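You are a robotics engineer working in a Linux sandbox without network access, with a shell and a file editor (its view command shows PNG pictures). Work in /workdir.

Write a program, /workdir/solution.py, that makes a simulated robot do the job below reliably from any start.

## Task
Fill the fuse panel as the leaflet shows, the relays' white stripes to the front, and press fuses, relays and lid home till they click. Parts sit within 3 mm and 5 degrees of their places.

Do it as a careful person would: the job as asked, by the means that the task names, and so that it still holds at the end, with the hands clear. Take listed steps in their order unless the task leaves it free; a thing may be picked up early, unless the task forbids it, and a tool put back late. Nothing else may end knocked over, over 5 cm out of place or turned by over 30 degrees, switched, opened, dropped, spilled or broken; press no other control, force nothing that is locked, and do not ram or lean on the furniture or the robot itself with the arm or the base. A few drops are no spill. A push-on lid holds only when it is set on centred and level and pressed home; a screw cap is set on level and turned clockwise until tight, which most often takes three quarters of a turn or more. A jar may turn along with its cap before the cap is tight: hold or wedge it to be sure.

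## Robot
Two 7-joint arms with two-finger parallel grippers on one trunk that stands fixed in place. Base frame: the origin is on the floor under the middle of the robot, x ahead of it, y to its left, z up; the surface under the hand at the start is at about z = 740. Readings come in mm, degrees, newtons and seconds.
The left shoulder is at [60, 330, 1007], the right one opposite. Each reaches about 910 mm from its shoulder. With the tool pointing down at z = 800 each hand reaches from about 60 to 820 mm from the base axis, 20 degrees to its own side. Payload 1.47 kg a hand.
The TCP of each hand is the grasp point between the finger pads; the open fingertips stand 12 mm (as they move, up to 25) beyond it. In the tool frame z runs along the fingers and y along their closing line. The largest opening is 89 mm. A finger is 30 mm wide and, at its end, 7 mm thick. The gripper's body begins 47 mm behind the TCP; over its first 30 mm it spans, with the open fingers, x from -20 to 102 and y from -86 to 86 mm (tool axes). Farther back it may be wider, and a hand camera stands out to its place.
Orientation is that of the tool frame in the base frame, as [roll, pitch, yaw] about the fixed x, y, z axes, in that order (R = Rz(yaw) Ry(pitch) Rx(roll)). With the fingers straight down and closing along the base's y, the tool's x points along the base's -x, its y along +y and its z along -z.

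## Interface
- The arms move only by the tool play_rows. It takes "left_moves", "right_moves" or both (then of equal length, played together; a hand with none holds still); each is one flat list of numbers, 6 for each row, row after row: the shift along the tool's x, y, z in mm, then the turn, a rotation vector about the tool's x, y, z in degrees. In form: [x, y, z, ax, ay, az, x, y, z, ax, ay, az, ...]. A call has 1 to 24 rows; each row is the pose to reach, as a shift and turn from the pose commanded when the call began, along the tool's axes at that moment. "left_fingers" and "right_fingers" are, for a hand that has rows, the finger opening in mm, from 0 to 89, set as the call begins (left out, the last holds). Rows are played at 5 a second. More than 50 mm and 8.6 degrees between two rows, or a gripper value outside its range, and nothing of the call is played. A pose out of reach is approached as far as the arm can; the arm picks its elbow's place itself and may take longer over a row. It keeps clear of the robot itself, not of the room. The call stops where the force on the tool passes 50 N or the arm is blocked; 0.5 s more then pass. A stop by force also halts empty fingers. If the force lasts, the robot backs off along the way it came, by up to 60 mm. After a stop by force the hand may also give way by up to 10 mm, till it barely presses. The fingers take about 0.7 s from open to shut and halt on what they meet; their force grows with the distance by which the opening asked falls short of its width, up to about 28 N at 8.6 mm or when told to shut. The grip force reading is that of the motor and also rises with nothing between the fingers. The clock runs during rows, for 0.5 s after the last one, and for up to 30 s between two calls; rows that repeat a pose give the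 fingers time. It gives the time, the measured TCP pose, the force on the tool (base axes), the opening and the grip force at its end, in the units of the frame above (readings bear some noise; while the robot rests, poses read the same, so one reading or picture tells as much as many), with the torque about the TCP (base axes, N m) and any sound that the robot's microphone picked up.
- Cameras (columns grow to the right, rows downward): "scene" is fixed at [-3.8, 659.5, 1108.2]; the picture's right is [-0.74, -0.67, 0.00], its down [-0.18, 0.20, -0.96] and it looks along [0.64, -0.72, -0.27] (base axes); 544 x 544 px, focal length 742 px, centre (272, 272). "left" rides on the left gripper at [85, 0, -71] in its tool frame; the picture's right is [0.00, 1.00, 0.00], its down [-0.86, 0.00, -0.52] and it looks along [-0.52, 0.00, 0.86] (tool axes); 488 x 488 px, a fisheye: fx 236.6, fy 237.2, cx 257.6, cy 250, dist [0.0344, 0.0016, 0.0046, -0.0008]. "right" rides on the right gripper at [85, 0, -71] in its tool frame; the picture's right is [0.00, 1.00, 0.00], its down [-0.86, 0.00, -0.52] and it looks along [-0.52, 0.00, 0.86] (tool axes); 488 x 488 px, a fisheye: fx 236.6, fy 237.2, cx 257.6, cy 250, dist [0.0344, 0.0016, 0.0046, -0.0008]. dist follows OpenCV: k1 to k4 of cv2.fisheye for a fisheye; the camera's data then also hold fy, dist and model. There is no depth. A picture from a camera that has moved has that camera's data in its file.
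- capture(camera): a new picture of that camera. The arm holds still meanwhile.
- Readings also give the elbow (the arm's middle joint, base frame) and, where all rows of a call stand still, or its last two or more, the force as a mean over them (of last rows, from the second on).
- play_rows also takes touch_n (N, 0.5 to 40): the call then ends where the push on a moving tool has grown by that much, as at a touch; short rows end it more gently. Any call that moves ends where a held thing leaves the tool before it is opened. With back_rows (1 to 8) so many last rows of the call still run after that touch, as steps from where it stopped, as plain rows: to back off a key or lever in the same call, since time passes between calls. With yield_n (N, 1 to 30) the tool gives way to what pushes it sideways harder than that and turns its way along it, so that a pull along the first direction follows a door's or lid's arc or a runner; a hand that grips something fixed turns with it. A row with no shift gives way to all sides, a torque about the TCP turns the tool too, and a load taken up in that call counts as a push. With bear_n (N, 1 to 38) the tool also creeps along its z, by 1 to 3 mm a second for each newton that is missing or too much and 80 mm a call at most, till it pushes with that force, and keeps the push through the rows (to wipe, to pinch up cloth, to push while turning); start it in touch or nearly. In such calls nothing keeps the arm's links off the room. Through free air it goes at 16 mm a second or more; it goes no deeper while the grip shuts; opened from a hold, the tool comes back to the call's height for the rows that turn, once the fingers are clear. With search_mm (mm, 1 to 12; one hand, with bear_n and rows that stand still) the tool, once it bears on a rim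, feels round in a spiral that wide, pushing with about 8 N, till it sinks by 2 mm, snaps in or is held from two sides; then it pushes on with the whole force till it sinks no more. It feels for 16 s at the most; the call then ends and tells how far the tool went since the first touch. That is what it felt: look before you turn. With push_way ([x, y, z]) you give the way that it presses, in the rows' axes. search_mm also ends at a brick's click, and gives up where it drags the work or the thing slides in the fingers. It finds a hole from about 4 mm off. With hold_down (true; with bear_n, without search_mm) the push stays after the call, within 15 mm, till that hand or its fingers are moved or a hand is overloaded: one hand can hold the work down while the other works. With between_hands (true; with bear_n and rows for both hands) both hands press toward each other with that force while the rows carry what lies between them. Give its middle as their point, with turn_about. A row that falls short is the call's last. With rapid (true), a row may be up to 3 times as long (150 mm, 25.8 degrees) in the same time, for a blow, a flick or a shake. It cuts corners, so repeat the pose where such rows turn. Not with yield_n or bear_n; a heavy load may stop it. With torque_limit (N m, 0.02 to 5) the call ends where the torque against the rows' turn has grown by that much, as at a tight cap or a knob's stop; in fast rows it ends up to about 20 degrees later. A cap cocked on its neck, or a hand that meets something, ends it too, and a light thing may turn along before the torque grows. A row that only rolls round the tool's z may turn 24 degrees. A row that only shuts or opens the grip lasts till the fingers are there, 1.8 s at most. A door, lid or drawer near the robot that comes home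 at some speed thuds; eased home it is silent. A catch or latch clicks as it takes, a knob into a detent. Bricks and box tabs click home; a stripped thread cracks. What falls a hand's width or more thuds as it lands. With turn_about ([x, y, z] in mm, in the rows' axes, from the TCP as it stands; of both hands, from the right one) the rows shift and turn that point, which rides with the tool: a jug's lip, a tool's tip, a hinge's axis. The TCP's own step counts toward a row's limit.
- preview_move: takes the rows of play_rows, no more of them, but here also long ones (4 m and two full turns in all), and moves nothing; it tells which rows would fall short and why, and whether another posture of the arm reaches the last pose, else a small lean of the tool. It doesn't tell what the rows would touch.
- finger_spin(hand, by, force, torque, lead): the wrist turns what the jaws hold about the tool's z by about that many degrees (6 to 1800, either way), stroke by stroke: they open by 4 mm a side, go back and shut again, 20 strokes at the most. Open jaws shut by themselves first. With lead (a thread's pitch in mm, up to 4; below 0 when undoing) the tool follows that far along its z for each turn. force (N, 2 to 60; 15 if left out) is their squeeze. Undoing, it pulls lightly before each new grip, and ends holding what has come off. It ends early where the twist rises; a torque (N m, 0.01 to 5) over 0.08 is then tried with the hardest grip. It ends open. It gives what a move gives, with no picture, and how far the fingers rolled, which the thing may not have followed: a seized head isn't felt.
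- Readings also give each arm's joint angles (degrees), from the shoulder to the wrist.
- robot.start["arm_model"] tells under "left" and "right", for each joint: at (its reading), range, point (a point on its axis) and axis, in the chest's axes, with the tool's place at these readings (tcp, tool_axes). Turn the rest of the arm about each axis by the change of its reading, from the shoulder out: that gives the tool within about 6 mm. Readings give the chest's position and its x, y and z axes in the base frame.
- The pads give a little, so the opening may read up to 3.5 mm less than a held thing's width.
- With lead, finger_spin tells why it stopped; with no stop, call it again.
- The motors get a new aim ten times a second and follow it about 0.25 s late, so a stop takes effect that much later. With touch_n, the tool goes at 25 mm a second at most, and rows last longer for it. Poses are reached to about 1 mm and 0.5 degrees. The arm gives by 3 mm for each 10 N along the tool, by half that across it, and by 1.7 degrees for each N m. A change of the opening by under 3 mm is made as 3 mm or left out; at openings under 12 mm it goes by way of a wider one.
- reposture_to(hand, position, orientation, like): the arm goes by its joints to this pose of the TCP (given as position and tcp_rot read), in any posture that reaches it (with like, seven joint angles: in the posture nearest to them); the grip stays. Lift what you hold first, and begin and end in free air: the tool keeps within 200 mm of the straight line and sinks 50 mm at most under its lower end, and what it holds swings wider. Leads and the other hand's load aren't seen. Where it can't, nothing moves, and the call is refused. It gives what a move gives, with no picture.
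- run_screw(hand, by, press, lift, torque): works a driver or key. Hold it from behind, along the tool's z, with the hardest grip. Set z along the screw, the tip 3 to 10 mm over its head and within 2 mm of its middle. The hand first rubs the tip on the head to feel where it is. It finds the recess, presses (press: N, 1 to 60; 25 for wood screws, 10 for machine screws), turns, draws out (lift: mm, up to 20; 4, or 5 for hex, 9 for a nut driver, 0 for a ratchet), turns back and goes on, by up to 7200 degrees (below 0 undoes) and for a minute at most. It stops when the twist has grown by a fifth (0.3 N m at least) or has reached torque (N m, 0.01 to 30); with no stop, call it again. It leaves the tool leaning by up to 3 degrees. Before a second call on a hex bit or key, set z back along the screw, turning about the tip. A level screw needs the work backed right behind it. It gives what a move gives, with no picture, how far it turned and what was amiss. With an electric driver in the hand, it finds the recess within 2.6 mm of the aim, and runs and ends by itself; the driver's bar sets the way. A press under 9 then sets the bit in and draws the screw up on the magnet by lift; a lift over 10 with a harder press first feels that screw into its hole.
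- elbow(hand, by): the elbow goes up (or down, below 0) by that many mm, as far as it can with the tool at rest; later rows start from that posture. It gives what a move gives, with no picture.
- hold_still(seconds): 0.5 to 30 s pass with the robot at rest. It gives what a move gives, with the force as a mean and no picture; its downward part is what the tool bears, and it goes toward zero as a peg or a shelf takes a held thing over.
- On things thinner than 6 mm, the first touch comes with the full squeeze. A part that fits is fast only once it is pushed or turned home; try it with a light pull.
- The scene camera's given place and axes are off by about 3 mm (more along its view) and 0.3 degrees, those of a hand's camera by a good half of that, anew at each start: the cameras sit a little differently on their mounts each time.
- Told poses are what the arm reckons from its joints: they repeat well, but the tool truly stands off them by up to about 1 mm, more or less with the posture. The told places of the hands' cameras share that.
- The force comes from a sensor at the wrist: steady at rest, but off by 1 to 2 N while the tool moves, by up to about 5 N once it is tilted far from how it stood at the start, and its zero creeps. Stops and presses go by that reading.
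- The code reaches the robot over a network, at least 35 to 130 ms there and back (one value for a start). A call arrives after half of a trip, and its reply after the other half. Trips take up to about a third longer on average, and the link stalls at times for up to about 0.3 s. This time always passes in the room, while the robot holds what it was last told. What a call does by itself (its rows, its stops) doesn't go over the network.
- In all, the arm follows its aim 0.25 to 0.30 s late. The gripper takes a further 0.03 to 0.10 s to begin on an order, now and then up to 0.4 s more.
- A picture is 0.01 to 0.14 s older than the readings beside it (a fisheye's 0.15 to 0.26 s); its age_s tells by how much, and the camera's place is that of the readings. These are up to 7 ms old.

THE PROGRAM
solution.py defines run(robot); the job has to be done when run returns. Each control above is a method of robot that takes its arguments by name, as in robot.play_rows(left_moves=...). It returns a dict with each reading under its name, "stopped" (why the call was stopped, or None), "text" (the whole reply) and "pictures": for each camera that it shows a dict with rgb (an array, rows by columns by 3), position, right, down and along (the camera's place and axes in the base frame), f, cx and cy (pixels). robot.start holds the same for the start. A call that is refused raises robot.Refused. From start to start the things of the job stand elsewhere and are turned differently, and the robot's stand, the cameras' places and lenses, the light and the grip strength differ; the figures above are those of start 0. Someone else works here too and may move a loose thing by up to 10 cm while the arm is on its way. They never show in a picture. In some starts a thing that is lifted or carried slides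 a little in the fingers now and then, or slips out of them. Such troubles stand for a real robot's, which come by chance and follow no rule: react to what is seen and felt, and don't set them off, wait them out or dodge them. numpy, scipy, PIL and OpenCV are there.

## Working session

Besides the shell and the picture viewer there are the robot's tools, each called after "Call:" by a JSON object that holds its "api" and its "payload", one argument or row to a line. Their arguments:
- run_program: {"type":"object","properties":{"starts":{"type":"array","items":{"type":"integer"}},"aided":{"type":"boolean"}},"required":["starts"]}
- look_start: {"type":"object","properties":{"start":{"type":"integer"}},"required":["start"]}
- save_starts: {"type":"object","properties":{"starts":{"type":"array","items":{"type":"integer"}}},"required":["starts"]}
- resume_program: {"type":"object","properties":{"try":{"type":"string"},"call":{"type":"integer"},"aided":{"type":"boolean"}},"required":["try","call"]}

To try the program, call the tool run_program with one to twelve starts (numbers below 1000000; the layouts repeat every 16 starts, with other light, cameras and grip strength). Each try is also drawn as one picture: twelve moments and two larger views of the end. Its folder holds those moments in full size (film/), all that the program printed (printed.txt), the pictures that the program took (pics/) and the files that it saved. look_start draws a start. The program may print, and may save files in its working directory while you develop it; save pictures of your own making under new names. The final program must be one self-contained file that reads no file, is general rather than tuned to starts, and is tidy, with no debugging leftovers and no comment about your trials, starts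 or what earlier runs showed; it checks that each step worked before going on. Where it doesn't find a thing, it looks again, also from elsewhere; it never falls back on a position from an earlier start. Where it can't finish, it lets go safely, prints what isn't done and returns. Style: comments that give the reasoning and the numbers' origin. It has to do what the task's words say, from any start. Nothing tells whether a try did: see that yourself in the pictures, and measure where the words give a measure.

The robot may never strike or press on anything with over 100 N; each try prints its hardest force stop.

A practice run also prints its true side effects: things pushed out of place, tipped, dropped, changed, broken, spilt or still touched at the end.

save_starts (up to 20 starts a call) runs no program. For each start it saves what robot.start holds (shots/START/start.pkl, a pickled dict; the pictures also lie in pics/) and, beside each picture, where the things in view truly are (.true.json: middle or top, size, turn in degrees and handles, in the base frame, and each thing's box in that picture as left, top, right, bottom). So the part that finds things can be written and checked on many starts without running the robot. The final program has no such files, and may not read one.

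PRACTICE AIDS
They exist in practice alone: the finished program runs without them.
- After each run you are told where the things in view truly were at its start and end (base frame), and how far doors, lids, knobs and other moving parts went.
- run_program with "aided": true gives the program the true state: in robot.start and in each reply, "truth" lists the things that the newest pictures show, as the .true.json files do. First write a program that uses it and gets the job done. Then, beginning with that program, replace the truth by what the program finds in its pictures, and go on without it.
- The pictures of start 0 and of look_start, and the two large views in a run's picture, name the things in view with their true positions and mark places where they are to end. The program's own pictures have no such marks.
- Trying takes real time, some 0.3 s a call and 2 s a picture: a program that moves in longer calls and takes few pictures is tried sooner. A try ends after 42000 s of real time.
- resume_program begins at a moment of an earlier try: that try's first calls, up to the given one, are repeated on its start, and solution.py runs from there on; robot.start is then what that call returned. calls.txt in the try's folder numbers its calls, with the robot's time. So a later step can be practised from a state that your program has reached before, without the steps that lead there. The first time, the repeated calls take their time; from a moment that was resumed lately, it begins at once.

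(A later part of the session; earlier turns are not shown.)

Call:
{"api": "run_program", "payload": {
  "starts": [0,1,2,12],
  "aided": true
}}

```text
start 0: the program ran to its end; ended at 1702 s after 1349 calls; force stops 0; side effects: none; picture: runs/030_start0/film.png
truly, at the start (base frame, mm): grey relay middle [468.0, -312.0, 759.0], turned -98.0 degrees; black relay middle [576.0, -398.0, 754.0], turned 116.0 degrees; green relay middle [446.0, -157.0, 759.0], turned -120.0 degrees; green maxi fuse middle [696.0, 168.0, 764.0], turned -122.0 degrees; blue maxi fuse middle [728.0, 219.0, 764.0], turned -122.0 degrees; red blade fuse middle [567.0, 234.0, 757.0], turned -82.0 degrees; orange blade fuse middle [529.0, 182.0, 757.0], turned -82.0 degrees; yellow blade fuse middle [579.0, 143.0, 757.0], turned -82.0 degrees; blue blade fuse middle [517.0, 273.0, 757.0], turned -82.0 degrees; blue blade fuse middle [573.0, 188.0, 757.0], turned -82.0 degrees; white blade fuse middle [536.0, 137.0, 757.0], turned -82.0 degrees; red blade fuse middle [523.0, 228.0, 757.0], turned -82.0 degrees; yellow blade fuse middle [560.0, 279.0, 757.0], turned -82.0 degrees; panel lid middle [714.0, -313.0, 772.0], turned -92.0 degrees; long fuse holder middle [548.0, 208.0, 747.0], turned -82.0 degrees; short fuse holder middle [712.0, 194.0, 750.0], turned -122.0 degrees
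truly, at the end (base frame, mm): grey relay middle [468.0, -312.0, 759.0], turned -98.0 degrees; black relay middle [669.0, -30.0, 785.0], turned -90.0 degrees; green relay middle [423.0, -97.0, 759.0], turned 150.0 degrees; green maxi fuse middle [628.0, -105.0, 781.0], turned -90.0 degrees; blue maxi fuse middle [601.0, -105.0, 781.0], turned -90.0 degrees; red blade fuse middle [566.0, 234.0, 757.0], turned -82.0 degrees; orange blade fuse middle [437.0, 2.0, 750.0], turned -160.0 degrees; yellow blade fuse middle [579.0, 143.0, 757.0], turned -82.0 degrees; blue blade fuse middle [516.0, 273.0, 757.0], turned -82.0 degrees; blue blade fuse middle [573.0, 188.0, 757.0], turned -82.0 degrees; white blade fuse middle [536.0, 137.0, 757.0], turned -82.0 degrees; red blade fuse middle [628.0, 53.0, 779.0], turned -90.0 degrees; yellow blade fuse middle [560.0, 279.0, 757.0], turned -82.0 degrees; panel lid middle [714.0, -313.0, 772.0], turned -92.0 degrees; long fuse holder middle [548.0, 208.0, 747.0], turned -82.0 degrees; short fuse holder middle [712.0, 194.0, 750.0], turned -122.0 degrees
.23] at 461.6 51.4 741.5 yaw 121 tilt 90 | err 0.6 -1.6 -1.5 yaw 121.0 tilt 90
[1224 1507s] picked #138 left lean -0 head 31 [0.36] w 19.1 at 461.3 52.6 741.4 yaw 121 tilt 90 | err 0.3 -0.4 -1.6 yaw 121.0 tilt 90 q 4 23 29 122 -17 39 76
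orange blade: it slipped out of the fingers
[1240 1529s] examine #140 601 -33 [0.25, 0.24, 0.23, 0.32, 0.42, 0.45, 0.4] at 600.0 -24.1 779.1 yaw 32 tilt 90 | err 0.0 -1.1 0.1 yaw 32.0 tilt 90
[1251 1548s] picked #141 right lean 0 head -58 [0.31] w 19.1 at 601.4 -25.4 779.0 yaw 32 tilt 90 | err 1.4 -2.4 -0.0 yaw 32.0 tilt 90 q 11 40 22 86 -16 57 95
[1262 1567s] measure #142 [0.86] tip moved 1.5 -0.2 6.0 turn 0.1 10.6 -0.1 at 487.8 18.7 823.1 yaw -90 tilt 11 | err 0.8 -0.3 -2.9 yaw -87.0 tilt 10
orange blade: it has turned in the fingers
While clearing the right hand: there is no free place on the table to turn it
While clearing the right hand: there is no free place on the table to turn it
While clearing the right hand: there is no free place on the table to turn it
[1272 1580s] examine #145 443 9 [0.35, 0.28, 0.56, 0.21, 0.25, 0.25, 0.19] at 431.9 14.6 742.2 yaw -87 tilt 90 | err -0.1 0.6 -0.8 yaw -87.0 tilt 90
[1286 1603s] picked #148 left lean 0 head 3 [0.7] w 19.1 at 432.2 13.9 742.0 yaw -89 tilt 90 | err 0.2 -0.1 -1.0 yaw -87.0 tilt 90 q -5 25 48 126 -29 40 65
[1293 1618s] put down 430 55 lean 0 head 90 q -2 11 41 126 -10 47 136
[1300 1627s] examine #150 429 53 [0.28, 0.19, 0.63, 0.35, 0.27, 0.2, 0.24] at 429.6 57.1 740.0 yaw 0 tilt 90 | err -0.4 -0.9 -3.0 yaw 0.0 tilt 90
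[1308 1642s] picked #151 left lean 0 head -90 [0.41] w 19.1 at 430.0 58.8 740.0 yaw 0 tilt 90 | err 0.0 0.8 -3.0 yaw 0.0 tilt 90 q 10 18 28 128 -14 37 -42
[1319 1662s] measure #152 [0.9] tip moved 2.7 -0.2 1.2 turn 0.0 5.6 0.0 at 487.7 18.4 823.9 yaw -90 tilt 6 | err -0.3 -0.6 -2.1 yaw -90.0 tilt 6
orange blade: it has turned in the fingers
While clearing the left hand: there is no free place on the table to turn it
While clearing the left hand: there is no free place on the table to turn it
While clearing the left hand: there is no free place on the table to turn it
[1331 1677s] examine #155 439 3 [0.34, 0.23, 0.26, 0.26, 0.2, 0.11, 0.13] at 442.0 3.4 756.8 yaw -144 tilt 0 | err 5.0 2.4 6.8 yaw -156.0 tilt 90
orange blade: the fingers shut to 13.3 mm, not to 19.1
Stopped: too many attempts went wrong. Not fitted: orange blade, yellow blade, blue blade, blue blade, white blade, red blade, yellow blade, black lid
[1349 1702s] end real 1519 pictures 158

start 1: the program ran to its end; ended at 2668 s after 2320 calls; force stops 2, the hardest at 62 N; side effects: none; picture: runs/030_start1/film.png
truly, at the start (base frame, mm): grey relay middle [599.0, -334.0, 759.0], turned -123.0 degrees; black relay middle [536.0, -332.0, 759.0], turned -117.0 degrees; green relay middle [570.0, -230.0, 754.0], turned -92.0 degrees; green maxi fuse middle [730.0, 88.0, 764.0], turned -88.0 degrees; blue maxi fuse middle [728.0, 148.0, 764.0], turned -88.0 degrees; red blade fuse middle [615.0, 206.0, 757.0], turned -61.0 degrees; orange blade fuse middle [600.0, 144.0, 757.0], turned -61.0 degrees; yellow blade fuse middle [660.0, 126.0, 757.0], turned -61.0 degrees; blue blade fuse middle [554.0, 224.0, 757.0], turned -61.0 degrees; blue blade fuse middle [638.0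, 166.0, 757.0], turned -61.0 degrees; white blade fuse middle [622.0, 104.0, 757.0], turned -61.0 degrees; red blade fuse middle [577.0, 184.0, 757.0], turned -61.0 degrees; yellow blade fuse middle [593.0, 246.0, 757.0], turned -61.0 degrees; panel lid middle [781.0, -336.0, 772.0], turned -109.0 degrees; long fuse holder middle [607.0, 175.0, 747.0], turned -61.0 degrees
truly, at the end (base frame, mm): grey relay middle [599.0, -334.0, 759.0], turned -123.0 degrees; black relay middle [720.0, -80.0, 784.0], turned -91.0 degrees; green relay middle [590.0, -86.0, 759.0], turned 89.0 degrees; green maxi fuse middle [678.0, -155.0, 781.0], turned -90.0 degrees; blue maxi fuse middle [651.0, -155.0, 781.0], turned -90.0 degrees; red blade fuse middle [678.0, 3.0, 779.0], turned -90.0 degrees; orange blade fuse middle [678.0, -31.0, 779.0], turned -90.0 degrees; yellow blade fuse middle [555.0, -64.0, 743.0], turned 85.0 degrees; blue blade fuse middle [529.0, -79.0, 743.0], turned 73.0 degrees; blue blade fuse middle [651.0, 3.0, 780.0], turned -90.0 degrees; white blade fuse middle [651.0, -31.0, 779.0], turned -90.0 degrees; red blade fuse middle [651.0, -65.0, 779.0], turned -90.0 degrees; yellow blade fuse middle [678.0, -65.0, 779.0], turned -90.0 degrees; panel lid middle [781.0, -336.0, 772.0], turned -109.0 degrees; long fuse holder middle [607.0, 175.0, 747.0], turned -61.0 degrees; short fuse holder middle [729.0, 118.0, 750.0], turned -88.0 degrees
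3.3 yaw 85 tilt 90 | err 0.9 -0.3 0.3 yaw 85.0 tilt 90
[2049 2373s] examine #418 558 -65 [0.3, 0.2, 0.74, 0.49, 0.41, 0.25, 0.19] at 556.0 -63.9 741.9 yaw 85 tilt 90 | err 1.0 0.1 -1.1 yaw 85.0 tilt 90
[2057 2381s] examine #420 663 -104 [0.35, 0.35, 0.15, 0.11, 0.18, 0.28, 0.31] None
[2057 2381s] survey 2
[2095 2421s] examine #435 565 -67 [0.32, 0.2, 0.79, 0.47, 0.41, 0.23, 0.2] at 555.8 -64.2 742.6 yaw 85 tilt 90 | err 0.8 -0.2 -0.4 yaw 85.0 tilt 90
[2103 2429s] examine #437 558 -67 [0.31, 0.2, 0.79, 0.49, 0.42, 0.25, 0.2] at 556.2 -64.2 743.1 yaw 84 tilt 90 | err 1.2 -0.2 0.1 yaw 85.0 tilt 90
[2103 2429s] survey 3
[2142 2471s] examine #452 565 -69 [0.31, 0.19, 0.78, 0.47, 0.42, 0.22, 0.2] at 555.9 -64.3 743.3 yaw 84 tilt 90 | err 0.9 -0.3 0.3 yaw 85.0 tilt 90
yellow blade: the fingers met something on the way down
[2154 2489s] examine #454 559 -66 [0.31, 0.2, 0.78, 0.47, 0.41, 0.22, 0.2] at 556.0 -64.4 742.5 yaw 85 tilt 90 | err 1.0 -0.4 -0.5 yaw 85.0 tilt 90
[2162 2497s] examine #456 558 -65 [0.32, 0.2, 0.78, 0.47, 0.4, 0.24, 0.19] at 555.9 -64.3 742.4 yaw 85 tilt 90 | err 0.9 -0.3 -0.6 yaw 85.0 tilt 90
[2170 2505s] examine #458 663 -106 [0.35, 0.35, 0.11, 0.09, 0.19, 0.25, 0.27] at 655.5 -106.6 784.1 yaw -96 tilt 0 | err -22.5 -41.6 5.1 yaw -90.0 tilt 1
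[2170 2505s] survey 1
[2206 2547s] examine #472 559 -66 [0.31, 0.2, 0.77, 0.47, 0.43, 0.24, 0.2] at 556.0 -64.4 743.2 yaw 85 tilt 90 | err 1.0 -0.4 0.2 yaw 85.0 tilt 90
[2214 2555s] examine #474 558 -65 [0.32, 0.2, 0.68, 0.47, 0.42, 0.24, 0.2] at 556.3 -63.9 742.7 yaw 84 tilt 90 | err 1.3 0.1 -0.3 yaw 85.0 tilt 90
[2214 2555s] survey 2
[2250 2595s] examine #488 559 -66 [0.32, 0.2, 0.79, 0.47, 0.42, 0.23, 0.2] at 556.0 -64.3 742.7 yaw 84 tilt 90 | err 1.0 -0.3 -0.3 yaw 85.0 tilt 90
[2258 2603s] examine #490 558 -65 [0.31, 0.19, 0.75, 0.47, 0.4, 0.24, 0.2] at 555.8 -64.2 742.9 yaw 84 tilt 90 | err 0.8 -0.2 -0.1 yaw 85.0 tilt 90
[2266 2611s] examine #492 663 -96 [0.4, 0.31, 0.16, 0.17, 0.19, 0.29, 0.19] None
[2266 2611s] survey 3
[2303 2651s] examine #506 559 -66 [0.32, 0.2, 0.76, 0.45, 0.39, 0.24, 0.2] at 556.1 -64.5 743.3 yaw 84 tilt 90 | err 1.1 -0.5 0.3 yaw 85.0 tilt 90
[2311 2659s] examine #508 558 -67 [0.31, 0.2, 0.81, 0.46, 0.39, 0.23, 0.2] at 555.9 -64.4 743.0 yaw 85 tilt 90 | err 0.9 -0.4 0.0 yaw 85.0 tilt 90
[2319 2667s] examine #510 663 -112 [0.36, 0.33, 0.1, 0.1, 0.13, 0.29, 0.3] None
Stopped: it is nowhere to be seen. Not fitted: yellow blade, black lid
[2320 2668s] end real 2415 pictures 510

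start 2: the program ran to its end; ended at 2093 s after 1771 calls; force stops 4, the hardest at 71 N; side effects: none; picture: runs/030_start2/film.png
truly, at the start (base frame, mm): grey relay middle [470.0, -318.0, 759.0], turned -123.0 degrees; black relay middle [479.0, -491.0, 754.0], turned -87.0 degrees; green relay middle [489.0, -405.0, 759.0], turned -125.0 degrees; green maxi fuse middle [799.0, 34.0, 764.0], turned -61.0 degrees; blue maxi fuse middle [770.0, 86.0, 764.0], turned -61.0 degrees; red blade fuse middle [540.0, 35.0, 757.0], turned -118.0 degrees; orange blade fuse middle [480.0, 15.0, 757.0], turned -118.0 degrees; yellow blade fuse middle [497.0, -46.0, 757.0], turned -118.0 degrees; blue blade fuse middle [523.0, 96.0, 757.0], turned -118.0 degrees; blue blade fuse middle [518.0, -5.0, 757.0], turned -118.0 degrees; white blade fuse middle [458.0, -25.0, 757.0], turned -118.0 degrees; red blade fuse middle [501.0, 56.0, 757.0], turned -118.0 degrees; yellow blade fuse middle [562.0, 76.0, 757.0], turned -118.0 degrees; panel lid middle [658.0, -505.0, 772.0], turned -98.0 degrees; long fuse holder middle [510.0, 25.0, 747.0], turned -118.0 degrees; short fuse holder middle [784.0, 60.0, 750.0], turned -61.0 degrees
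truly, at the end (base frame, mm): grey relay middle [470.0, -318.0, 759.0], turned -123.0 degrees; black relay middle [670.0, -180.0, 784.0], turned -90.0 degrees; green relay middle [489.0, -405.0, 759.0], turned -125.0 degrees; green maxi fuse middle [628.0, -255.0, 781.0], turned -90.0 degrees; blue maxi fuse middle [530.0, -224.0, 757.0], turned 23.0 degrees; red blade fuse middle [540.0, 35.0, 757.0], turned -118.0 degrees; orange blade fuse middle [480.0, 15.0, 757.0], turned -118.0 degrees; yellow blade fuse middle [497.0, -46.0, 757.0], turned -118.0 degrees; blue blade fuse middle [523.0, 96.0, 757.0], turned -118.0 degrees; blue blade fuse middle [518.0, -5.0, 757.0], turned -118.0 degrees; white blade fuse middle [458.0, -25.0, 757.0], turned -118.0 degrees; red blade fuse middle [501.0, 56.0, 757.0], turned -118.0 degrees; yellow blade fuse middle [562.0, 76.0, 757.0], turned -118.0 degrees; panel lid middle [658.0, -505.0, 772.0], turned -98.0 degrees; long fuse holder middle [510.0, 25.0, 747.0], turned -118.0 degrees; leaflet middle [941.0, -258.0, 873.0], turned -74.0 degrees
s] examine #318 519 -8 [0.16, 0.11, 0.12, 0.21, 0.19, 0.13, 0.12] None
[1546 1827s] examine #320 524 92 [0.2, 0.14, 0.14, 0.21, 0.21, 0.1, 0.12] None
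[1546 1827s] survey 1
[1583 1870s] examine #334 531 -226 [0.38, 0.19, 0.42, 0.35, 0.28, 0.27, 0.27] at 531.3 -225.6 743.3 yaw -157 tilt 90 | err 1.3 -1.6 -13.7 yaw 23.0 tilt 180
[1590 1877s] examine #336 531 -226 [0.31, 0.19, 0.44, 0.3, 0.25, 0.27, 0.28] at 530.7 -225.4 743.3 yaw -157 tilt 90 | err 0.7 -1.4 -13.7 yaw 23.0 tilt 180
[1599 1890s] examine #338 524 95 [0.25, 0.2, 0.22, 0.21, 0.18, 0.19, 0.09] None
[1606 1897s] examine #340 519 -4 [0.26, 0.21, 0.13, 0.21, 0.24, 0.17, 0.19] None
[1615 1910s] examine #342 519 -8 [0.22, 0.1, 0.13, 0.23, 0.16, 0.15, 0.11] None
[1622 1917s] examine #344 524 92 [0.22, 0.12, 0.14, 0.2, 0.23, 0.11, 0.11] None
[1632 1928s] examine #347 536 -229 [0.37, 0.19, 0.33, 0.4, 0.26, 0.29, 0.29] at 531.5 -225.9 755.5 yaw 23 tilt 90 | err 1.5 -1.9 -1.5 yaw 23.0 tilt 180
[1642 1938s] examine #350 536 -216 [0.29, 0.19, 0.43, 0.3, 0.2, 0.11, 0.13] at 531.2 -225.5 743.6 yaw -157 tilt 90 | err 1.2 -1.5 -13.4 yaw 23.0 tilt 180
[1649 1946s] examine #352 521 -10 [0.19, 0.13, 0.16, 0.22, 0.19, 0.1, 0.14] None
[1649 1946s] survey 2
[1686 1989s] examine #366 531 -226 [0.38, 0.19, 0.42, 0.38, 0.25, 0.29, 0.28] at 531.2 -225.5 743.1 yaw -157 tilt 90 | err 1.2 -1.5 -13.9 yaw 23.0 tilt 180
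[1693 1996s] examine #368 531 -226 [0.31, 0.19, 0.43, 0.29, 0.28, 0.28, 0.27] at 531.4 -225.4 743.1 yaw -157 tilt 90 | err 1.4 -1.4 -13.9 yaw 23.0 tilt 180
[1703 2010s] examine #370 524 95 [0.27, 0.16, 0.21, 0.19, 0.21, 0.17, 0.07] None
[1710 2018s] examine #372 519 -4 [0.24, 0.21, 0.18, 0.22, 0.24, 0.18, 0.19] None
[1719 2029s] examine #374 519 -8 [0.18, 0.1, 0.12, 0.21, 0.18, 0.15, 0.13] None
[1726 2038s] examine #376 524 92 [0.21, 0.1, 0.14, 0.21, 0.21, 0.12, 0.12] None
[1736 2048s] examine #379 536 -216 [0.34, 0.18, 0.45, 0.29, 0.17, 0.1, 0.13] at 531.4 -225.5 743.9 yaw -158 tilt 90 | err 1.4 -1.5 -13.1 yaw 23.0 tilt 180
[1743 2056s] examine #381 521 -10 [0.19, 0.14, 0.12, 0.21, 0.15, 0.13, 0.14] None
[1753 2066s] examine #384 536 -228 [0.38, 0.18, 0.34, 0.41, 0.26, 0.3, 0.27] at 531.4 -225.6 755.3 yaw 23 tilt 90 | err 1.4 -1.6 -1.7 yaw 23.0 tilt 180
blue maxi: the fingers shut to 0.0 mm, not to 29.3
Stopped: too many attempts went wrong. Not fitted: blue maxi, red blade, orange blade, yellow blade, blue blade, blue blade, white blade, red blade, yellow blade, black lid
[1771 2093s] end real 1828 pictures 387

start 12: the program ran to its end; ended at 1675 s after 1297 calls; force stops 1, the hardest at 50 N; side effects: none; picture: runs/030_start12/film.png
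truly, at the start (base frame, mm): grey relay middle [537.0, -422.0, 759.0], turned -85.0 degrees; black relay middle [593.0, -501.0, 759.0], turned -56.0 degrees; green relay middle [496.0, -337.0, 759.0], turned -105.0 degrees; green maxi fuse middle [815.0, 34.0, 764.0], turned -69.0 degrees; blue maxi fuse middle [794.0, 90.0, 764.0], turned -69.0 degrees; red blade fuse middle [615.0, 110.0, 757.0], turned -114.0 degrees; orange blade fuse middle [556.0, 86.0, 757.0], turned -114.0 degrees; yellow blade fuse middle [578.0, 26.0, 757.0], turned -114.0 degrees; blue blade fuse middle [594.0, 170.0, 757.0], turned -114.0 degrees; blue blade fuse middle [596.0, 68.0, 757.0], turned -114.0 degrees; white blade fuse middle [538.0, 44.0, 757.0], turned -114.0 degrees; red blade fuse middle [575.0, 128.0, 757.0], turned -114.0 degrees; yellow blade fuse middle [634.0, 152.0, 757.0], turned -114.0 degrees; panel lid middle [748.0, -508.0, 772.0], turned -69.0 degrees; long fuse holder middle [586.0, 98.0, 747.0], turned -114.0 degrees; short fuse holder middle [805.0, 62.0, 750.0], turned -69.0 degrees
truly, at the end (base frame, mm): grey relay middle [537.0, -422.0, 759.0], turned -85.0 degrees; black relay middle [720.0, -180.0, 784.0], turned -90.0 degrees; green relay middle [496.0, -337.0, 759.0], turned -105.0 degrees; green maxi fuse middle [678.0, -255.0, 781.0], turned -90.0 degrees; blue maxi fuse middle [651.0, -255.0, 781.0], turned -90.0 degrees; red blade fuse middle [678.0, -97.0, 779.0], turned -90.0 degrees; blue blade fuse middle [651.0, -97.0, 780.0], turned -90.0 degrees; white blade fuse middle [538.0, 44.0, 757.0], turned -114.0 degrees; red blade fuse middle [575.0, 128.0, 757.0], turned -114.0 degrees; yellow blade fuse middle [567.0, -234.0, 743.0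], turned 67.0 degrees; panel lid middle [748.0, -508.0, 772.0], turned -69.0 degrees; long fuse holder middle [586.0, 98.0, 747.0], turned -114.0 degrees
m, not to 19.1
[1105 1422s] examine #175 686 -61 [0.53, 0.62, 0.53, 0.21, 0.2, 0.22, 0.21, 0.22, 0.22, 0.11] None
[1109 1427s] examine #176 639 -178 [0.63, 0.55, 0.21, 0.25, 0.28, 0.4, 0.38] None
[1121 1445s] examine #178 537 40 [0.84, 0.4, 0.26, 0.32, 0.39, 0.31, 0.23] at 539.6 42.9 756.6 yaw -114 tilt 0 | err 1.6 -1.1 -0.4 yaw -114.0 tilt 0
[1129 1453s] examine #180 576 130 [0.16, 0.09, 0.09, 0.09, 0.12, 0.07, 0.09] None
[1139 1466s] examine #182 689 -57 [0.26, 0.19, 0.19, 0.21, 0.2, 0.22, 0.14] None
[1147 1474s] examine #184 644 -138 [0.37, 0.37, 0.26, 0.31, 0.29, 0.44, 0.31] None
[1155 1482s] examine #186 689 -304 [0.3, 0.22, 0.23, 0.17, 0.17, 0.2, 0.12] None
[1163 1491s] examine #188 665 -203 [0.41, 0.51, 0.22, 0.3, 0.33, 0.51, 0.4] None
[1169 1498s] examine #190 501 -340 [0.33, 0.37, 0.42, 0.35, 0.31, 0.4, 0.39] None
[1177 1506s] examine #192 542 -440 [0.24, 0.28, 0.09, 0.04, 0.26, 0.38, 0.24] at 541.7 -426.0 778.7 yaw 4 tilt 90 | err 3.7 -470.0 21.7 yaw -114.0 tilt 0
white blade: the fingers shut to 0.0 mm, not to 19.1
[1190 1527s] examine #195 537 -422 [0.43, 0.36, 0.22, 0.16, 0.36, 0.36, 0.39, 0.33] at 541.9 -417.2 774.7 yaw 95 tilt 90 | err 3.9 -461.2 17.7 yaw -114.0 tilt 0
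white blade: the fingers shut to 0.0 mm, not to 19.1
[1207 1551s] examine #199 536 -423 [0.48, 0.35, 0.14, 0.21, 0.17, 0.23, 0.32, 0.37, 0.33] at 533.6 -426.0 777.6 yaw -85 tilt 90 | err -4.4 -470.0 20.6 yaw -114.0 tilt 0
white blade: the fingers shut to 0.0 mm, not to 19.1
[1234 1586s] examine #206 538 -422 [0.29, 0.5, 0.3, 0.38, 0.25, 0.22, 0.41, 0.36, 0.38, 0.42] at 540.9 -424.5 786.6 yaw 93 tilt 90 | err 2.9 -468.5 29.6 yaw -114.0 tilt 0
white blade: the fingers shut to 0.0 mm, not to 19.1
[1255 1614s] examine #211 537 -423 [0.49, 0.49, 0.49, 0.38, 0.21, 0.19, 0.29, 0.35, 0.33, 0.32] at 526.4 -418.0 757.4 yaw -85 tilt 0 | err -11.6 -462.0 0.4 yaw -114.0 tilt 0
white blade: the fingers met something on the way down
[1267 1632s] examine #213 538 -424 [0.34, 0.26, 0.23, 0.4, 0.36, 0.42, 0.41] at 541.3 -417.9 776.0 yaw 96 tilt 90 | err 3.3 -461.9 19.0 yaw -114.0 tilt 0
white blade: the fingers shut to 0.0 mm, not to 19.1
[1284 1655s] examine #217 536 -424 [0.48, 0.41, 0.32, 0.2, 0.17, 0.26, 0.32, 0.43, 0.33] at 533.0 -418.0 775.9 yaw -85 tilt 90 | err -5.0 -462.0 18.9 yaw -114.0 tilt 0
white blade: the fingers met something on the way down
Stopped: too many attempts went wrong. Not fitted: white blade, red blade, yellow blade, black lid
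[1297 1675s] end real 1448 pictures 220
```

```bash
cd /workdir && sed -n '/===== maxi green/,$p' runs/030_start0/printed.txt | grep -v "  panel" | cut -c1-250 | head -75
```

```text
[141 192s] ===== maxi green 75 -11.5
[146 197s] examine #31 446 -152 [0.56, 0.36, 0.29, 0.43, 0.5, 0.31, 0.28] at 438.7 -152.8 762.0 yaw -117 tilt 0 | err -257.3 -320.8 -2.0 yaw -122.0 tilt 0
[153 210s] picked #32 right lean 10 head -27 [0.45] w 28.4 at 440.0 -153.0 761.9 yaw -118 tilt 0 | err -256.0 -321.0 -2.1 yaw -122.0 tilt 0 q 5 3 22 144 -19 29 70
[156 212s] measure #33 [0.55] tip moved 0.4 0.0 4.2 turn -0.1 -2.0 0.1 at 491.0 -105.2 828.8 yaw -90 tilt 2 | err -205.0 -273.2 64.8 yaw -122.0 tilt 0
[167 222s] press no xy -0.1 0.4 | 12.1/0 12.2/2 12.2/5 12.2/8 12.3/9 12.2/1 side 2.6
[177 231s] press no xy 0.4 0.2 | 12.5/0 11.9/3 11.9/4 11.9/7 11.9/9 11.9/11 12.2/0 side 3.2
[186 238s] press no xy -0.5 -0.2 | 12.7/0 11.9/2 11.9/5 11.9/6 11.9/10 12.4/-0 side 2.8
[196 247s] press no xy 0.5 0.2 | 12.0/1 12.0/3 12.0/6 12.0/9 12.0/11 12.5/0 side 3.4
[205 254s] press no xy 0.0 0.3 | 12.1/1 12.1/2 12.1/6 12.1/8 12.1/9 12.1/1 side 1.8
[215 263s] press no xy 0.3 0.3 | 11.9/1 11.9/3 11.9/7 11.9/8 11.9/11 11.9/1 side 2.8
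[225 271s] press no xy 0.3 0.2 | 11.9/1 11.9/4 11.9/6 11.9/9 11.9/9 11.9/2 side 2.3
[234 278s] press no xy 0.4 -0.3 | 11.9/0 11.9/4 11.9/6 11.9/9 12.9/0 side 2.8
[244 287s] press no xy -0.1 -0.1 | 12.0/2 12.0/6 11.9/7 11.9/9 11.9/11 12.4/0 side 2.8
[254 295s] press no xy 0.1 0.4 | 11.7/1 11.7/4 11.7/6 11.7/8 11.7/10 11.9/1 side 2.2
[263 303s] press no xy 0.1 -0.3 | 12.0/0 11.8/2 11.8/5 11.8/7 11.8/10 12.3/0 side 2.9
[267 307s] measure #35 [0.43] tip moved 1.0 -0.0 0.1 turn 0.1 2.6 -0.1 at 439.0 -105.8 829.9 yaw -90 tilt 3 | err -257.0 -273.8 65.9 yaw -122.0 tilt 0
[279 318s] press no xy -0.0 0.2 | 11.8/2 11.8/3 11.8/6 11.7/9 11.7/10 11.9/1 side 3.2
[289 328s] press no xy 1.0 0.3 | 12.3/0 12.0/3 12.0/5 12.0/8 12.0/9 12.0/2 side 2.7
[298 336s] press no xy 0.5 -0.2 | 13.0/0 12.1/3 12.1/6 12.0/7 11.9/10 12.5/0 side 2.9
[307 343s] press no xy 0.2 0.0 | 12.4/-0 11.8/2 11.8/5 11.8/6 11.8/9 12.7/-0 side 3.5
[317 351s] press no xy 0.4 -0.1 | 12.0/2 11.9/5 12.0/7 11.9/8 11.9/11 12.4/0 side 3.1
[328 360s] press no xy 0.3 -0.1 | 12.0/1 12.0/4 12.0/6 12.0/9 11.9/9 12.1/3 12.3/0 side 2.4
[337 368s] press no xy 0.3 -1.0 | 12.0/0 12.0/2 12.0/5 11.9/8 11.9/9 12.6/0 side 2.8
[346 375s] press no xy 0.2 -0.4 | 11.9/2 11.8/5 11.8/6 11.7/9 12.5/0 side 2.2
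[356 384s] press no xy 0.1 0.5 | 11.7/1 12.0/3 11.8/6 11.8/9 11.7/10 11.9/1 side 3.0
[367 393s] press no xy 0.5 0.4 | 12.1/1 12.0/3 12.0/6 12.0/9 11.9/9 12.0/3 12.3/0 side 2.8
[375 400s] press no xy 0.3 0.0 | 13.9/1 13.8/2 13.8/5 13.8/7 13.8/9 14.0/1 side 2.6
[379 404s] measure #37 [0.56] tip moved -3.4 0.0 0.0 turn -0.0 -7.0 0.0 at 438.2 -105.2 826.8 yaw -90 tilt 7 | err -257.8 -273.2 62.8 yaw -122.0 tilt 0
[391 415s] press no xy 0.6 0.1 | 10.8/-0 10.5/3 10.7/4 10.7/8 10.7/10 10.9/1 side 2.4
[400 423s] press no xy 0.3 0.2 | 12.3/1 12.3/4 12.3/4 12.3/8 12.3/10 12.8/0 side 3.2
[409 430s] press no xy 0.3 0.4 | 13.1/0 12.3/2 12.3/4 12.3/7 12.3/10 12.9/0 side 2.5
[418 438s] press no xy -0.1 0.5 | 12.6/0 12.2/3 12.2/5 12.2/8 12.2/11 12.8/0 side 3.1
[427 446s] press no xy 0.7 0.5 | 13.5/0 12.1/3 12.1/6 12.1/6 12.1/10 12.8/-0 side 1.9
[436 453s] press no xy -0.2 0.2 | 12.9/-0 12.1/2 12.1/6 12.1/6 12.1/9 12.1/1 side 2.3
[445 461s] press no xy 0.4 0.4 | 12.2/2 12.2/5 12.2/6 12.2/9 12.2/1 side 2.5
[454 468s] press no xy 0.3 0.6 | 12.3/2 12.3/5 12.3/8 12.3/9 12.6/-0 side 2.3
[463 476s] press no xy 0.1 0.3 | 12.8/-0 12.3/3 11.9/5 11.9/8 11.9/9 12.3/1 side 2.7
[472 483s] press no xy -0.1 1.1 | 12.9/0 12.1/2 12.1/6 12.0/8 12.0/9 12.5/-0 side 2.5
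[481 491s] press no xy 0.2 -0.6 | 12.0/2 12.0/5 12.0/7 11.9/9 12.5/0 side 2.2
green maxi: it does not find its way in
[489 503s] put down 605 -190 lean 17 head -0 q -1 16 17 121 -20 28 31
[495 509s] examine #40 610 -187 [0.55, 0.29, 0.28, 0.44, 0.52, 0.57, 0.24] at 610.8 -190.6 775.7 yaw 90 tilt 90 | err -85.2 -358.6 11.7 yaw -122.0 tilt 0
[503 522s] picked #41 right lean -0 head 0 [0.42] w 28.1 at 612.1 -189.7 775.6 yaw 91 tilt 90 | err -83.9 -357.7 11.6 yaw -122.0 tilt 0 q -1 34 18 96 -12 52 21
green maxi: the right hand does not get to [678. -31. 847.]
[520 546s] put down 535 -15 lean 50 head -1 q 70 19 -34 125 -94 21 128
[528 555s] examine #43 537 -16 [0.24, 0.25, 0.43, 0.56, 0.58, 0.32, 0.22] at 541.7 -14.3 763.1 yaw -90 tilt 90 | err -154.3 -182.3 -0.9 yaw -122.0 tilt 0
[544 577s] picked #47 right lean -0 head 1 [0.67, 0.67] w 28.1 at 543.3 -15.7 763.3 yaw -89 tilt 90 | err -152.7 -183.7 -0.7 yaw -122.0 tilt 0 q 40 28 -6 108 4 45 31
[550 588s] put down 465 -15 lean -0 head 60 q 36 12 0 120 -0 47 -23
[557 595s] examine #49 465 -15 [0.25, 0.2, 0.43, 0.58, 0.55, 0.32, 0.21] at 457.5 -8.0 760.6 yaw 60 tilt 90 | err -238.5 -176.0 -3.4 yaw -122.0 tilt 0
[569 614s] picked #51 right lean -0 head -30 [0.6, 0.62] w 27.3 at 453.8 -5.6 760.1 yaw 59 tilt 90 | err -242.2 -173.6 -3.9 yaw -122.0 tilt 0 q 44 22 -7 116 4 43 64
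[577 630s] measure #52 [0.42] tip moved 3.6 0.1 -9.1 turn -0.2 11.1 0.2 at 492.4 -105.9 825.0 yaw -91 tilt 11 | err -203.6 -273.9 61.0 yaw -122.0 tilt 0
green maxi: it has turned in the fingers
While clearing the right hand: there is no free place on the table to turn it
While clearing the right hand: there is no free place on the table to turn it
While clearing the right hand: there is no free place on the table to turn it
[587 643s] examine #55 450 -161 [0.24, 0.22, 0.38, 0.59, 0.64, 0.32, 0.31] at 448.2 -161.2 761.2 yaw 24 tilt 90 | err -247.8 -329.2 -2.8 yaw -122.0 tilt 0
green maxi: the fingers shut to 26.7 mm, not to 29.3
[605 670s] examine #59 451 -171 [0.63, 0.6, 0.25, 0.24, 0.49, 0.63, 0.61, 0.32, 0.35] at 454.2 -173.6 760.2 yaw -157 tilt 90 | err -241.8 -341.6 -3.8 yaw -122.0 tilt 0
[616 689s] picked #61 right lean -0 head 114 [0.66, 0.59] w 27.3 at 461.0 -183.4 760.1 yaw -153 tilt 90 | err -235.0 -351.4 -3.9 yaw -122.0 tilt 0 q 14 6 9 138 -2 35 -89
[624 707s] measure #62 [0.33] tip moved 4.3 -0.1 -8.5 turn 0.2 12.9 -0.1 at 492.4 -105.0 823.4 yaw -90 tilt 13 | err -203.6 -273.0 59.4 yaw -122.0 tilt 0
green maxi: it has turned in the fingers
While clearing the right hand: there is no free place on the table to turn it
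While clearing the right hand: there is no free place on the table to turn it
While clearing the right hand: there is no free place on the table to turn it
[633 719s] examine #65 462 -43 [0.33, 0.22, 0.43, 0.55, 0.55, 0.29, 0.21] at 471.1 -31.8 760.8 yaw -61 tilt 90 | err -224.9 -199.8 -3.2 yaw -122.0 tilt 0
[647 744s] picked #67 left lean -0 head -152 [0.61, 0.62] w 27.3 at 480.6 -28.2 760.6 yaw -62 tilt 90 | err -215.4 -196.2 -3.4 yaw -122.0 tilt 0 q 170 -46 -116 107 -49 59 -77
[653 761s]    ! left left hand out of reach, approached as far as the arm can: row 18 (row 18: joint 1 at its end (1 is at the shoulder); short by 3.0 mm and 3.0 degrees) q 175 -76 -91 79 -78 91 -48
[654 762s]    ! left left hand out of reach, approached as far as the arm can: row 1 (row 1: joint 1 at its end (1 is at the shoulder); short by 6.0 mm and 6.0 degrees) q 175 -75 -92 79 -76 90 -49
[655 762s]    ! left left hand out of reach, approached as far as the arm can: row 1 (row 1: joint 1 at its end (1 is at the shoulder); short by 6.0 mm and 6.0 degrees) q 175 -75 -92 78 -76 90 -50
[656 763s]    ! left left hand out of reach, approached as far as the arm can: row 1 (row 1: joint 1 at its end (1 is at the shoulder); short by 6.0 mm and 6.0 degrees) q 175 -75 -92 78 -75 90 -52
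green maxi: the left hand does not get to [ 489. -106.  860.]
[657 764s]    ! left left hand out of reach, approached as far as the arm can: row 1 (row 1: joint 1 at its end (1 is at the shoulder); short by 20.0 mm and 0.0 degrees) q 175 -77 -90 78 -77 92 -51
[658 764s]    ! left left hand out of reach, approached as far as the arm can: row 1 (row 1: joint 1 at its end (1 is at the shoulder); short by 19.0 mm and 0.0 degrees) q 175 -77 -90 79 -77 92 -51
[659 765s]    ! left left hand out of reach, approached as far as the arm can: row 1 (row 1: joint 1 at its end (1 is at the shoulder); short by 19.0 mm and 0.0 degrees) q 175 -77 -90 79 -77 92 -51
[660 766s]    ! left left hand out of reach, approached as far as the arm can: row 1 (row 1: joint 1 at its end (1 is at the shoulder); short by 18.0 mm and 0.0 degrees) q 175 -77 -90 79 -77 92 -51
```

```bash
cd /workdir && sed -n '/===== maxi green/,$p' runs/030_start0/printed.txt | grep -v "  panel" | grep -v "While clear" | grep -v "out of reach" | cut -c1-215 | sed -n '64,150p'
```

```text
[689 814s] picked #71 right lean -0 head 145 [0.66, 0.71] w 28.1 at 472.1 -93.4 761.1 yaw -126 tilt 90 | err -223.9 -261.4 -2.9 yaw -122.0 tilt 0 q 1 16 32 129 -14 38 -103
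green maxi: the right hand does not get to [679. -31. 847.]
[705 841s] put down 535 -15 lean 50 head -0 q 70 19 -34 125 -94 20 129
[713 851s] examine #73 546 -22 [0.46, 0.29, 0.31, 0.37, 0.36, 0.52, 0.26] at 546.3 -16.0 778.7 yaw -90 tilt 90 | err -149.7 -184.0 14.7 yaw -122.0 tilt 0
green maxi: the fingers shut to 0.0 mm, not to 29.3
[740 884s] examine #80 546 -21 [0.46, 0.46, 0.48, 0.39, 0.31, 0.28, 0.4, 0.32, 0.48, 0.36] at 546.5 -14.6 774.6 yaw -89 tilt 90 | err -149.5 -182.6 10.6 yaw -122.0 tilt 0
[760 910s] picked #85 right lean 0 head 4 [0.59, 0.56, 0.43] w 28.1 at 559.9 -15.5 774.6 yaw -86 tilt 90 | err -136.1 -183.5 10.6 yaw -122.0 tilt 0 q 39 28 -6 104 4 48 26
green maxi: the table is not where it should be set down
[786 945s] examine #88 635 -114 [0.29, 0.32, 0.27, 0.24, 0.33, 0.3, 0.23] None
[795 958s] examine #90 699 174 [0.81, 0.25, 0.17, 0.2, 0.18, 0.41, 0.16] at 695.9 167.2 763.8 yaw -120 tilt 0 | err -0.1 -0.8 -0.2 yaw -122.0 tilt 0
[802 969s] picked #91 left lean 10 head -30 [0.91] w 29.3 at 695.5 168.0 763.7 yaw -121 tilt 0 | err -0.5 -0.0 -0.3 yaw -122.0 tilt 0 q 20 39 -7 89 11 42 -23
[805 974s] measure #92 [0.78] tip moved 0.6 0.0 0.2 turn -0.1 1.3 0.1 at 488.6 -105.9 833.7 yaw -90 tilt 1 | err -0.4 0.1 -0.3 yaw -92.0 tilt 0
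[819 986s] press no xy -0.0 0.2 | 9.6/0 9.3/3 9.1/4 9.1/6 9.1/8 9.1/10 9.1/2 side 3.4
[829 994s] press no xy 0.0 -0.8 | 13.4/0 13.3/3 13.3/5 13.3/6 13.3/9 13.4/10 13.3/2 side 2.2
[842 1004s] press no xy -0.3 0.1 | 10.9/0 10.6/2 10.6/5 10.6/6 10.6/7 10.3/9 10.2/10 10.2/3 10.2/1 side 3.3
[851 1013s] press no xy -0.2 -0.2 | 13.6/0 13.5/4 13.5/5 13.5/7 13.5/8 13.5/10 13.3/2 side 1.8
[862 1023s] press no xy -0.3 -0.7 | 12.0/1 11.7/3 11.7/5 11.7/7 11.7/9 11.8/10 11.7/2 side 2.5
[884 1040s] press CLICK xy -0.0 -0.3 | 11.7/1 11.7/3 10.1/3 10.1/5 10.0/6 9.9/9 7.8/8 7.8/10 5.2/10 5.2/13 4.8/15 4.4/16 3.9/19 3.6/20 -0.9/18 -0.9/4 -0.9/3 -0.9/0 side 3.3
[886 1043s] ===== maxi blue 75 -38.5
[892 1050s] examine #95 723 211 [0.9, 0.23, 0.16, 0.19, 0.21, 0.45, 0.28] at 728.1 218.6 764.9 yaw -119 tilt 0 | err 0.1 -0.4 0.9 yaw -122.0 tilt 0
[903 1066s] picked #97 left lean 10 head -33 [0.83, 0.87] w 29.3 at 728.0 218.7 764.4 yaw -122 tilt 0 | err 0.0 -0.3 0.4 yaw -122.0 tilt 0 q 12 44 -4 81 10 47 -31
[907 1072s] measure #98 [0.76] tip moved 0.9 -0.0 0.5 turn 0.0 0.2 -0.0 at 491.6 -105.9 833.2 yaw -90 tilt 0 | err 1.6 0.1 1.2 yaw -90.0 tilt 0
[930 1091s] press CLICK xy 0.2 -0.2 | 11.2/1 11.1/3 10.4/4 9.1/4 8.6/5 8.4/7 7.8/8 5.4/7 5.4/10 5.2/12 4.8/14 4.3/16 4.0/18 3.5/21 -0.5/18 -0.6/4 -0.6/1 side 3.3
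[932 1094s] ===== blade red -83 -11.5
[939 1102s] examine #101 521 230 [0.87, 0.41, 0.24, 0.31, 0.44, 0.21, 0.23] at 522.6 226.9 757.6 yaw -84 tilt 0 | err -0.4 -1.1 0.6 yaw -82.0 tilt 0
[946 1114s] picked #102 left lean 10 head 6 [0.72] w 19.1 at 523.9 227.5 757.4 yaw -83 tilt 0 | err 0.9 -0.5 0.4 yaw -82.0 tilt 0 q 35 11 -21 135 2 25 18
[949 1118s] measure #103 [0.88] tip moved -0.8 -0.0 -0.2 turn 0.0 -0.8 -0.0 at 489.9 51.0 831.6 yaw -90 tilt 1 | err 0.9 0.0 0.6 yaw -89.0 tilt 0
[968 1134s] press CLICK xy -0.3 -0.4 | 8.8/2 8.3/4 7.9/4 7.3/6 7.3/8 7.3/10 7.2/12 6.9/16 6.5/18 6.3/20 4.1/19 0.4/18 0.3/4 0.3/1 side 4.2
[970 1137s] ===== blade orange -49 -11.5
[977 1144s] examine #106 528 180 [0.53, 0.38, 0.27, 0.31, 0.34, 0.22, 0.19] at 528.9 181.4 757.9 yaw -83 tilt 0 | err -0.1 -0.6 0.9 yaw -82.0 tilt 0
[984 1156s] picked #107 left lean 10 head 7 [0.68] w 19.1 at 529.9 182.2 757.8 yaw -82 tilt 0 | err 0.9 0.2 0.8 yaw -82.0 tilt 0 q 38 14 -19 131 1 26 25
[987 1159s] measure #108 [0.76] tip moved 0.3 -0.0 0.2 turn 0.1 0.1 -0.0 at 490.6 18.5 832.0 yaw -90 tilt 0 | err 0.6 0.5 1.0 yaw -89.0 tilt 0
[1014 1182s]    ! left stopped in row 1 (left hand): the arm was blocked (hand on something outside); the commanded pose is now the measured one q 39 40 -11 93 3 38 28
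[1015 1182s] press no xy 0.7 -0.1 | 9.3/0 8.8/2 8.2/4 8.0/6 7.5/7 7.5/9 7.4/12 7.4/16 7.4/17 7.1/21 7.1/23 5.2/23 4.0/24 2.8/25 1.6/27 1.0/29 0.1/32 -0.2/33 -1.0/35 -2.8/36 -3.3/38 -3.4/41 -2.7/4 -2.7/-1 side 4.7
[1017 1186s] push_home
[1032 1198s] press no xy 0.1 -0.3 | -6.1/-0 -6.1/0 side 0.8
[1045 1209s] press no xy -0.1 -0.2 | -7.3/0 -7.3/0 side 0.7
orange blade: it does not click home
[1051 1215s] examine #111 640 15 [0.37, 0.44, 0.22, 0.31, 0.42, 0.77, 0.73] at 637.0 17.5 779.6 yaw 89 tilt 90 | err -0.0 -1.5 0.6 yaw -90.0 tilt 71
[1059 1228s] picked #112 left lean -0 head -1 [0.46] w 19.1 at 637.8 18.1 779.6 yaw 89 tilt 90 | err 0.8 -0.9 0.6 yaw -90.0 tilt 71 q 32 49 -7 67 6 64 23
[1070 1246s] measure #113 [0.88] tip moved 1.7 -0.1 0.7 turn -0.0 4.3 0.0 at 489.2 18.0 827.0 yaw -90 tilt 4 | err 0.2 -0.0 -1.0 yaw 90.0 tilt 17
orange blade: it has turned in the fingers
[1080 1260s] examine #116 546 13 [0.27, 0.19, 0.6, 0.26, 0.25, 0.24, 0.22] at 542.4 13.2 742.0 yaw -77 tilt 90 | err -0.6 -0.8 -1.0 yaw 104.0 tilt 90
[1092 1278s] picked #119 left lean 0 head 13 [0.57] w 19.1 at 540.7 13.3 741.8 yaw -77 tilt 90 | err -2.3 -0.7 -1.2 yaw 104.0 tilt 90 q 36 30 -2 106 1 44 47
[1099 1292s] put down 500 20 lean 0 head 60 q 44 20 -8 109 3 50 95
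[1106 1300s] examine #121 500 19 [0.28, 0.2, 0.61, 0.32, 0.29, 0.25, 0.22] at 502.1 23.0 741.1 yaw -30 tilt 90 | err -0.9 -1.0 -1.9 yaw 151.0 tilt 90
[1114 1316s] picked #122 left lean 0 head -120 [0.97] w 19.1 at 502.7 23.0 741.1 yaw -30 tilt 90 | err -0.3 -1.0 -1.9 yaw 151.0 tilt 90 q 29 27 8 112 -5 42 -80
[1125 1337s] measure #123 [0.89] tip moved 2.1 -0.1 1.0 turn 0.0 4.1 -0.0 at 487.8 17.9 825.0 yaw -90 tilt 4 | err 0.8 -0.1 -2.0 yaw 90.0 tilt 12
orange blade: it has turned in the fingers
[1133 1349s] examine #125 509 17 [0.2, 0.2, 0.48, 0.32, 0.22, 0.18, 0.22] at 507.3 16.8 742.4 yaw 88 tilt 90 | err 0.3 -1.2 -0.6 yaw 88.0 tilt 90
[1141 1363s] picked #126 left lean 0 head -2 [0.59] w 19.1 at 507.5 17.7 742.3 yaw 88 tilt 90 | err 0.5 -0.3 -0.7 yaw 88.0 tilt 90 q 32 30 2 106 -1 44 33
orange blade: it slipped out of the fingers
[1157 1389s] examine #128 499 8 [0.22, 0.2, 0.48, 0.31, 0.26, 0.22, 0.25] at 499.0 4.7 742.9 yaw -164 tilt 90 | err -0.0 -1.3 -0.1 yaw -164.0 tilt 90
[1168 1410s] picked #129 right lean 0 head 106 [0.72] w 19.1 at 498.7 5.6 742.7 yaw -164 tilt 90 | err -0.3 -0.4 -0.3 yaw -164.0 tilt 90 q 28 30 12 107 -9 44 -61
[1179 1431s] measure #130 [0.9] tip moved 1.7 -0.1 4.8 turn -0.0 4.5 0.0 at 487.8 18.9 824.3 yaw -90 tilt 4 | err 0.8 -0.1 -3.7 yaw -90.0 tilt 2
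orange blade: it has turned in the fingers
[1190 1448s] examine #132 471 15 [0.28, 0.21, 0.63, 0.28, 0.25, 0.19, 0.23] at 472.6 17.3 741.9 yaw -86 tilt 90 | err -0.4 -0.7 -1.1 yaw -87.0 tilt 90
[1202 1466s] picked #135 left lean 0 head 4 [0.66] w 19.1 at 472.9 17.7 741.7 yaw -86 tilt 90 | err -0.1 -0.3 -1.3 yaw -87.0 tilt 90 q 19 23 20 120 -12 39 52
[1209 1482s] put down 465 55 lean 0 head -150 q -8 17 42 120 -15 49 -107
[1216 1492s] examine #137 463 53 [0.27, 0.2, 0.62, 0.36, 0.25, 0.18, 0.23] at 461.6 51.4 741.5 yaw 121 tilt 90 | err 0.6 -1.6 -1.5 yaw 121.0 tilt 90
[1224 1507s] picked #138 left lean -0 head 31 [0.36] w 19.1 at 461.3 52.6 741.4 yaw 121 tilt 90 | err 0.3 -0.4 -1.6 yaw 121.0 tilt 90 q 4 23 29 122 -17 39 76
orange blade: it slipped out of the fingers
[1240 1529s] examine #140 601 -33 [0.25, 0.24, 0.23, 0.32, 0.42, 0.45, 0.4] at 600.0 -24.1 779.1 yaw 32 tilt 90 | err 0.0 -1.1 0.1 yaw 32.0 tilt 90
[1251 1548s] picked #141 right lean 0 head -58 [0.31] w 19.1 at 601.4 -25.4 779.0 yaw 32 tilt 90 | err 1.4 -2.4 -0.0 yaw 32.0 tilt 90 q 11 40 22 86 -16 57 95
[1262 1567s] measure #142 [0.86] tip moved 1.5 -0.2 6.0 turn 0.1 10.6 -0.1 at 487.8 18.7 823.1 yaw -90 tilt 11 | err 0.8 -0.3 -2.9 yaw -87.0 tilt 10
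orange blade: it has turned in the fingers
[1272 1580s] examine #145 443 9 [0.35, 0.28, 0.56, 0.21, 0.25, 0.25, 0.19] at 431.9 14.6 742.2 yaw -87 tilt 90 | err -0.1 0.6 -0.8 yaw -87.0 tilt 90
[1286 1603s] picked #148 left lean 0 head 3 [0.7] w 19.1 at 432.2 13.9 742.0 yaw -89 tilt 90 | err 0.2 -0.1 -1.0 yaw -87.0 tilt 90 q -5 25 48 126 -29 40 65
[1293 1618s] put down 430 55 lean 0 head 90 q -2 11 41 126 -10 47 136
[1300 1627s] examine #150 429 53 [0.28, 0.19, 0.63, 0.35, 0.27, 0.2, 0.24] at 429.6 57.1 740.0 yaw 0 tilt 90 | err -0.4 -0.9 -3.0 yaw 0.0 tilt 90
[1308 1642s] picked #151 left lean 0 head -90 [0.41] w 19.1 at 430.0 58.8 740.0 yaw 0 tilt 90 | err 0.0 0.8 -3.0 yaw 0.0 tilt 90 q 10 18 28 128 -14 37 -42
[1319 1662s] measure #152 [0.9] tip moved 2.7 -0.2 1.2 turn 0.0 5.6 0.0 at 487.7 18.4 823.9 yaw -90 tilt 6 | err -0.3 -0.6 -2.1 yaw -90.0 tilt 6
orange blade: it has turned in the fingers
[1331 1677s] examine #155 439 3 [0.34, 0.23, 0.26, 0.26, 0.2, 0.11, 0.13] at 442.0 3.4 756.8 yaw -144 tilt 0 | err 5.0 2.4 6.8 yaw -156.0 tilt 90
orange blade: the fingers shut to 13.3 mm, not to 19.1
Stopped: too many attempts went wrong. Not fitted: orange blade, yellow blade, blue blade, blue blade, white blade, red blade, yellow blade, black lid
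[1349 1702s] end real 1519 pictures 158
```

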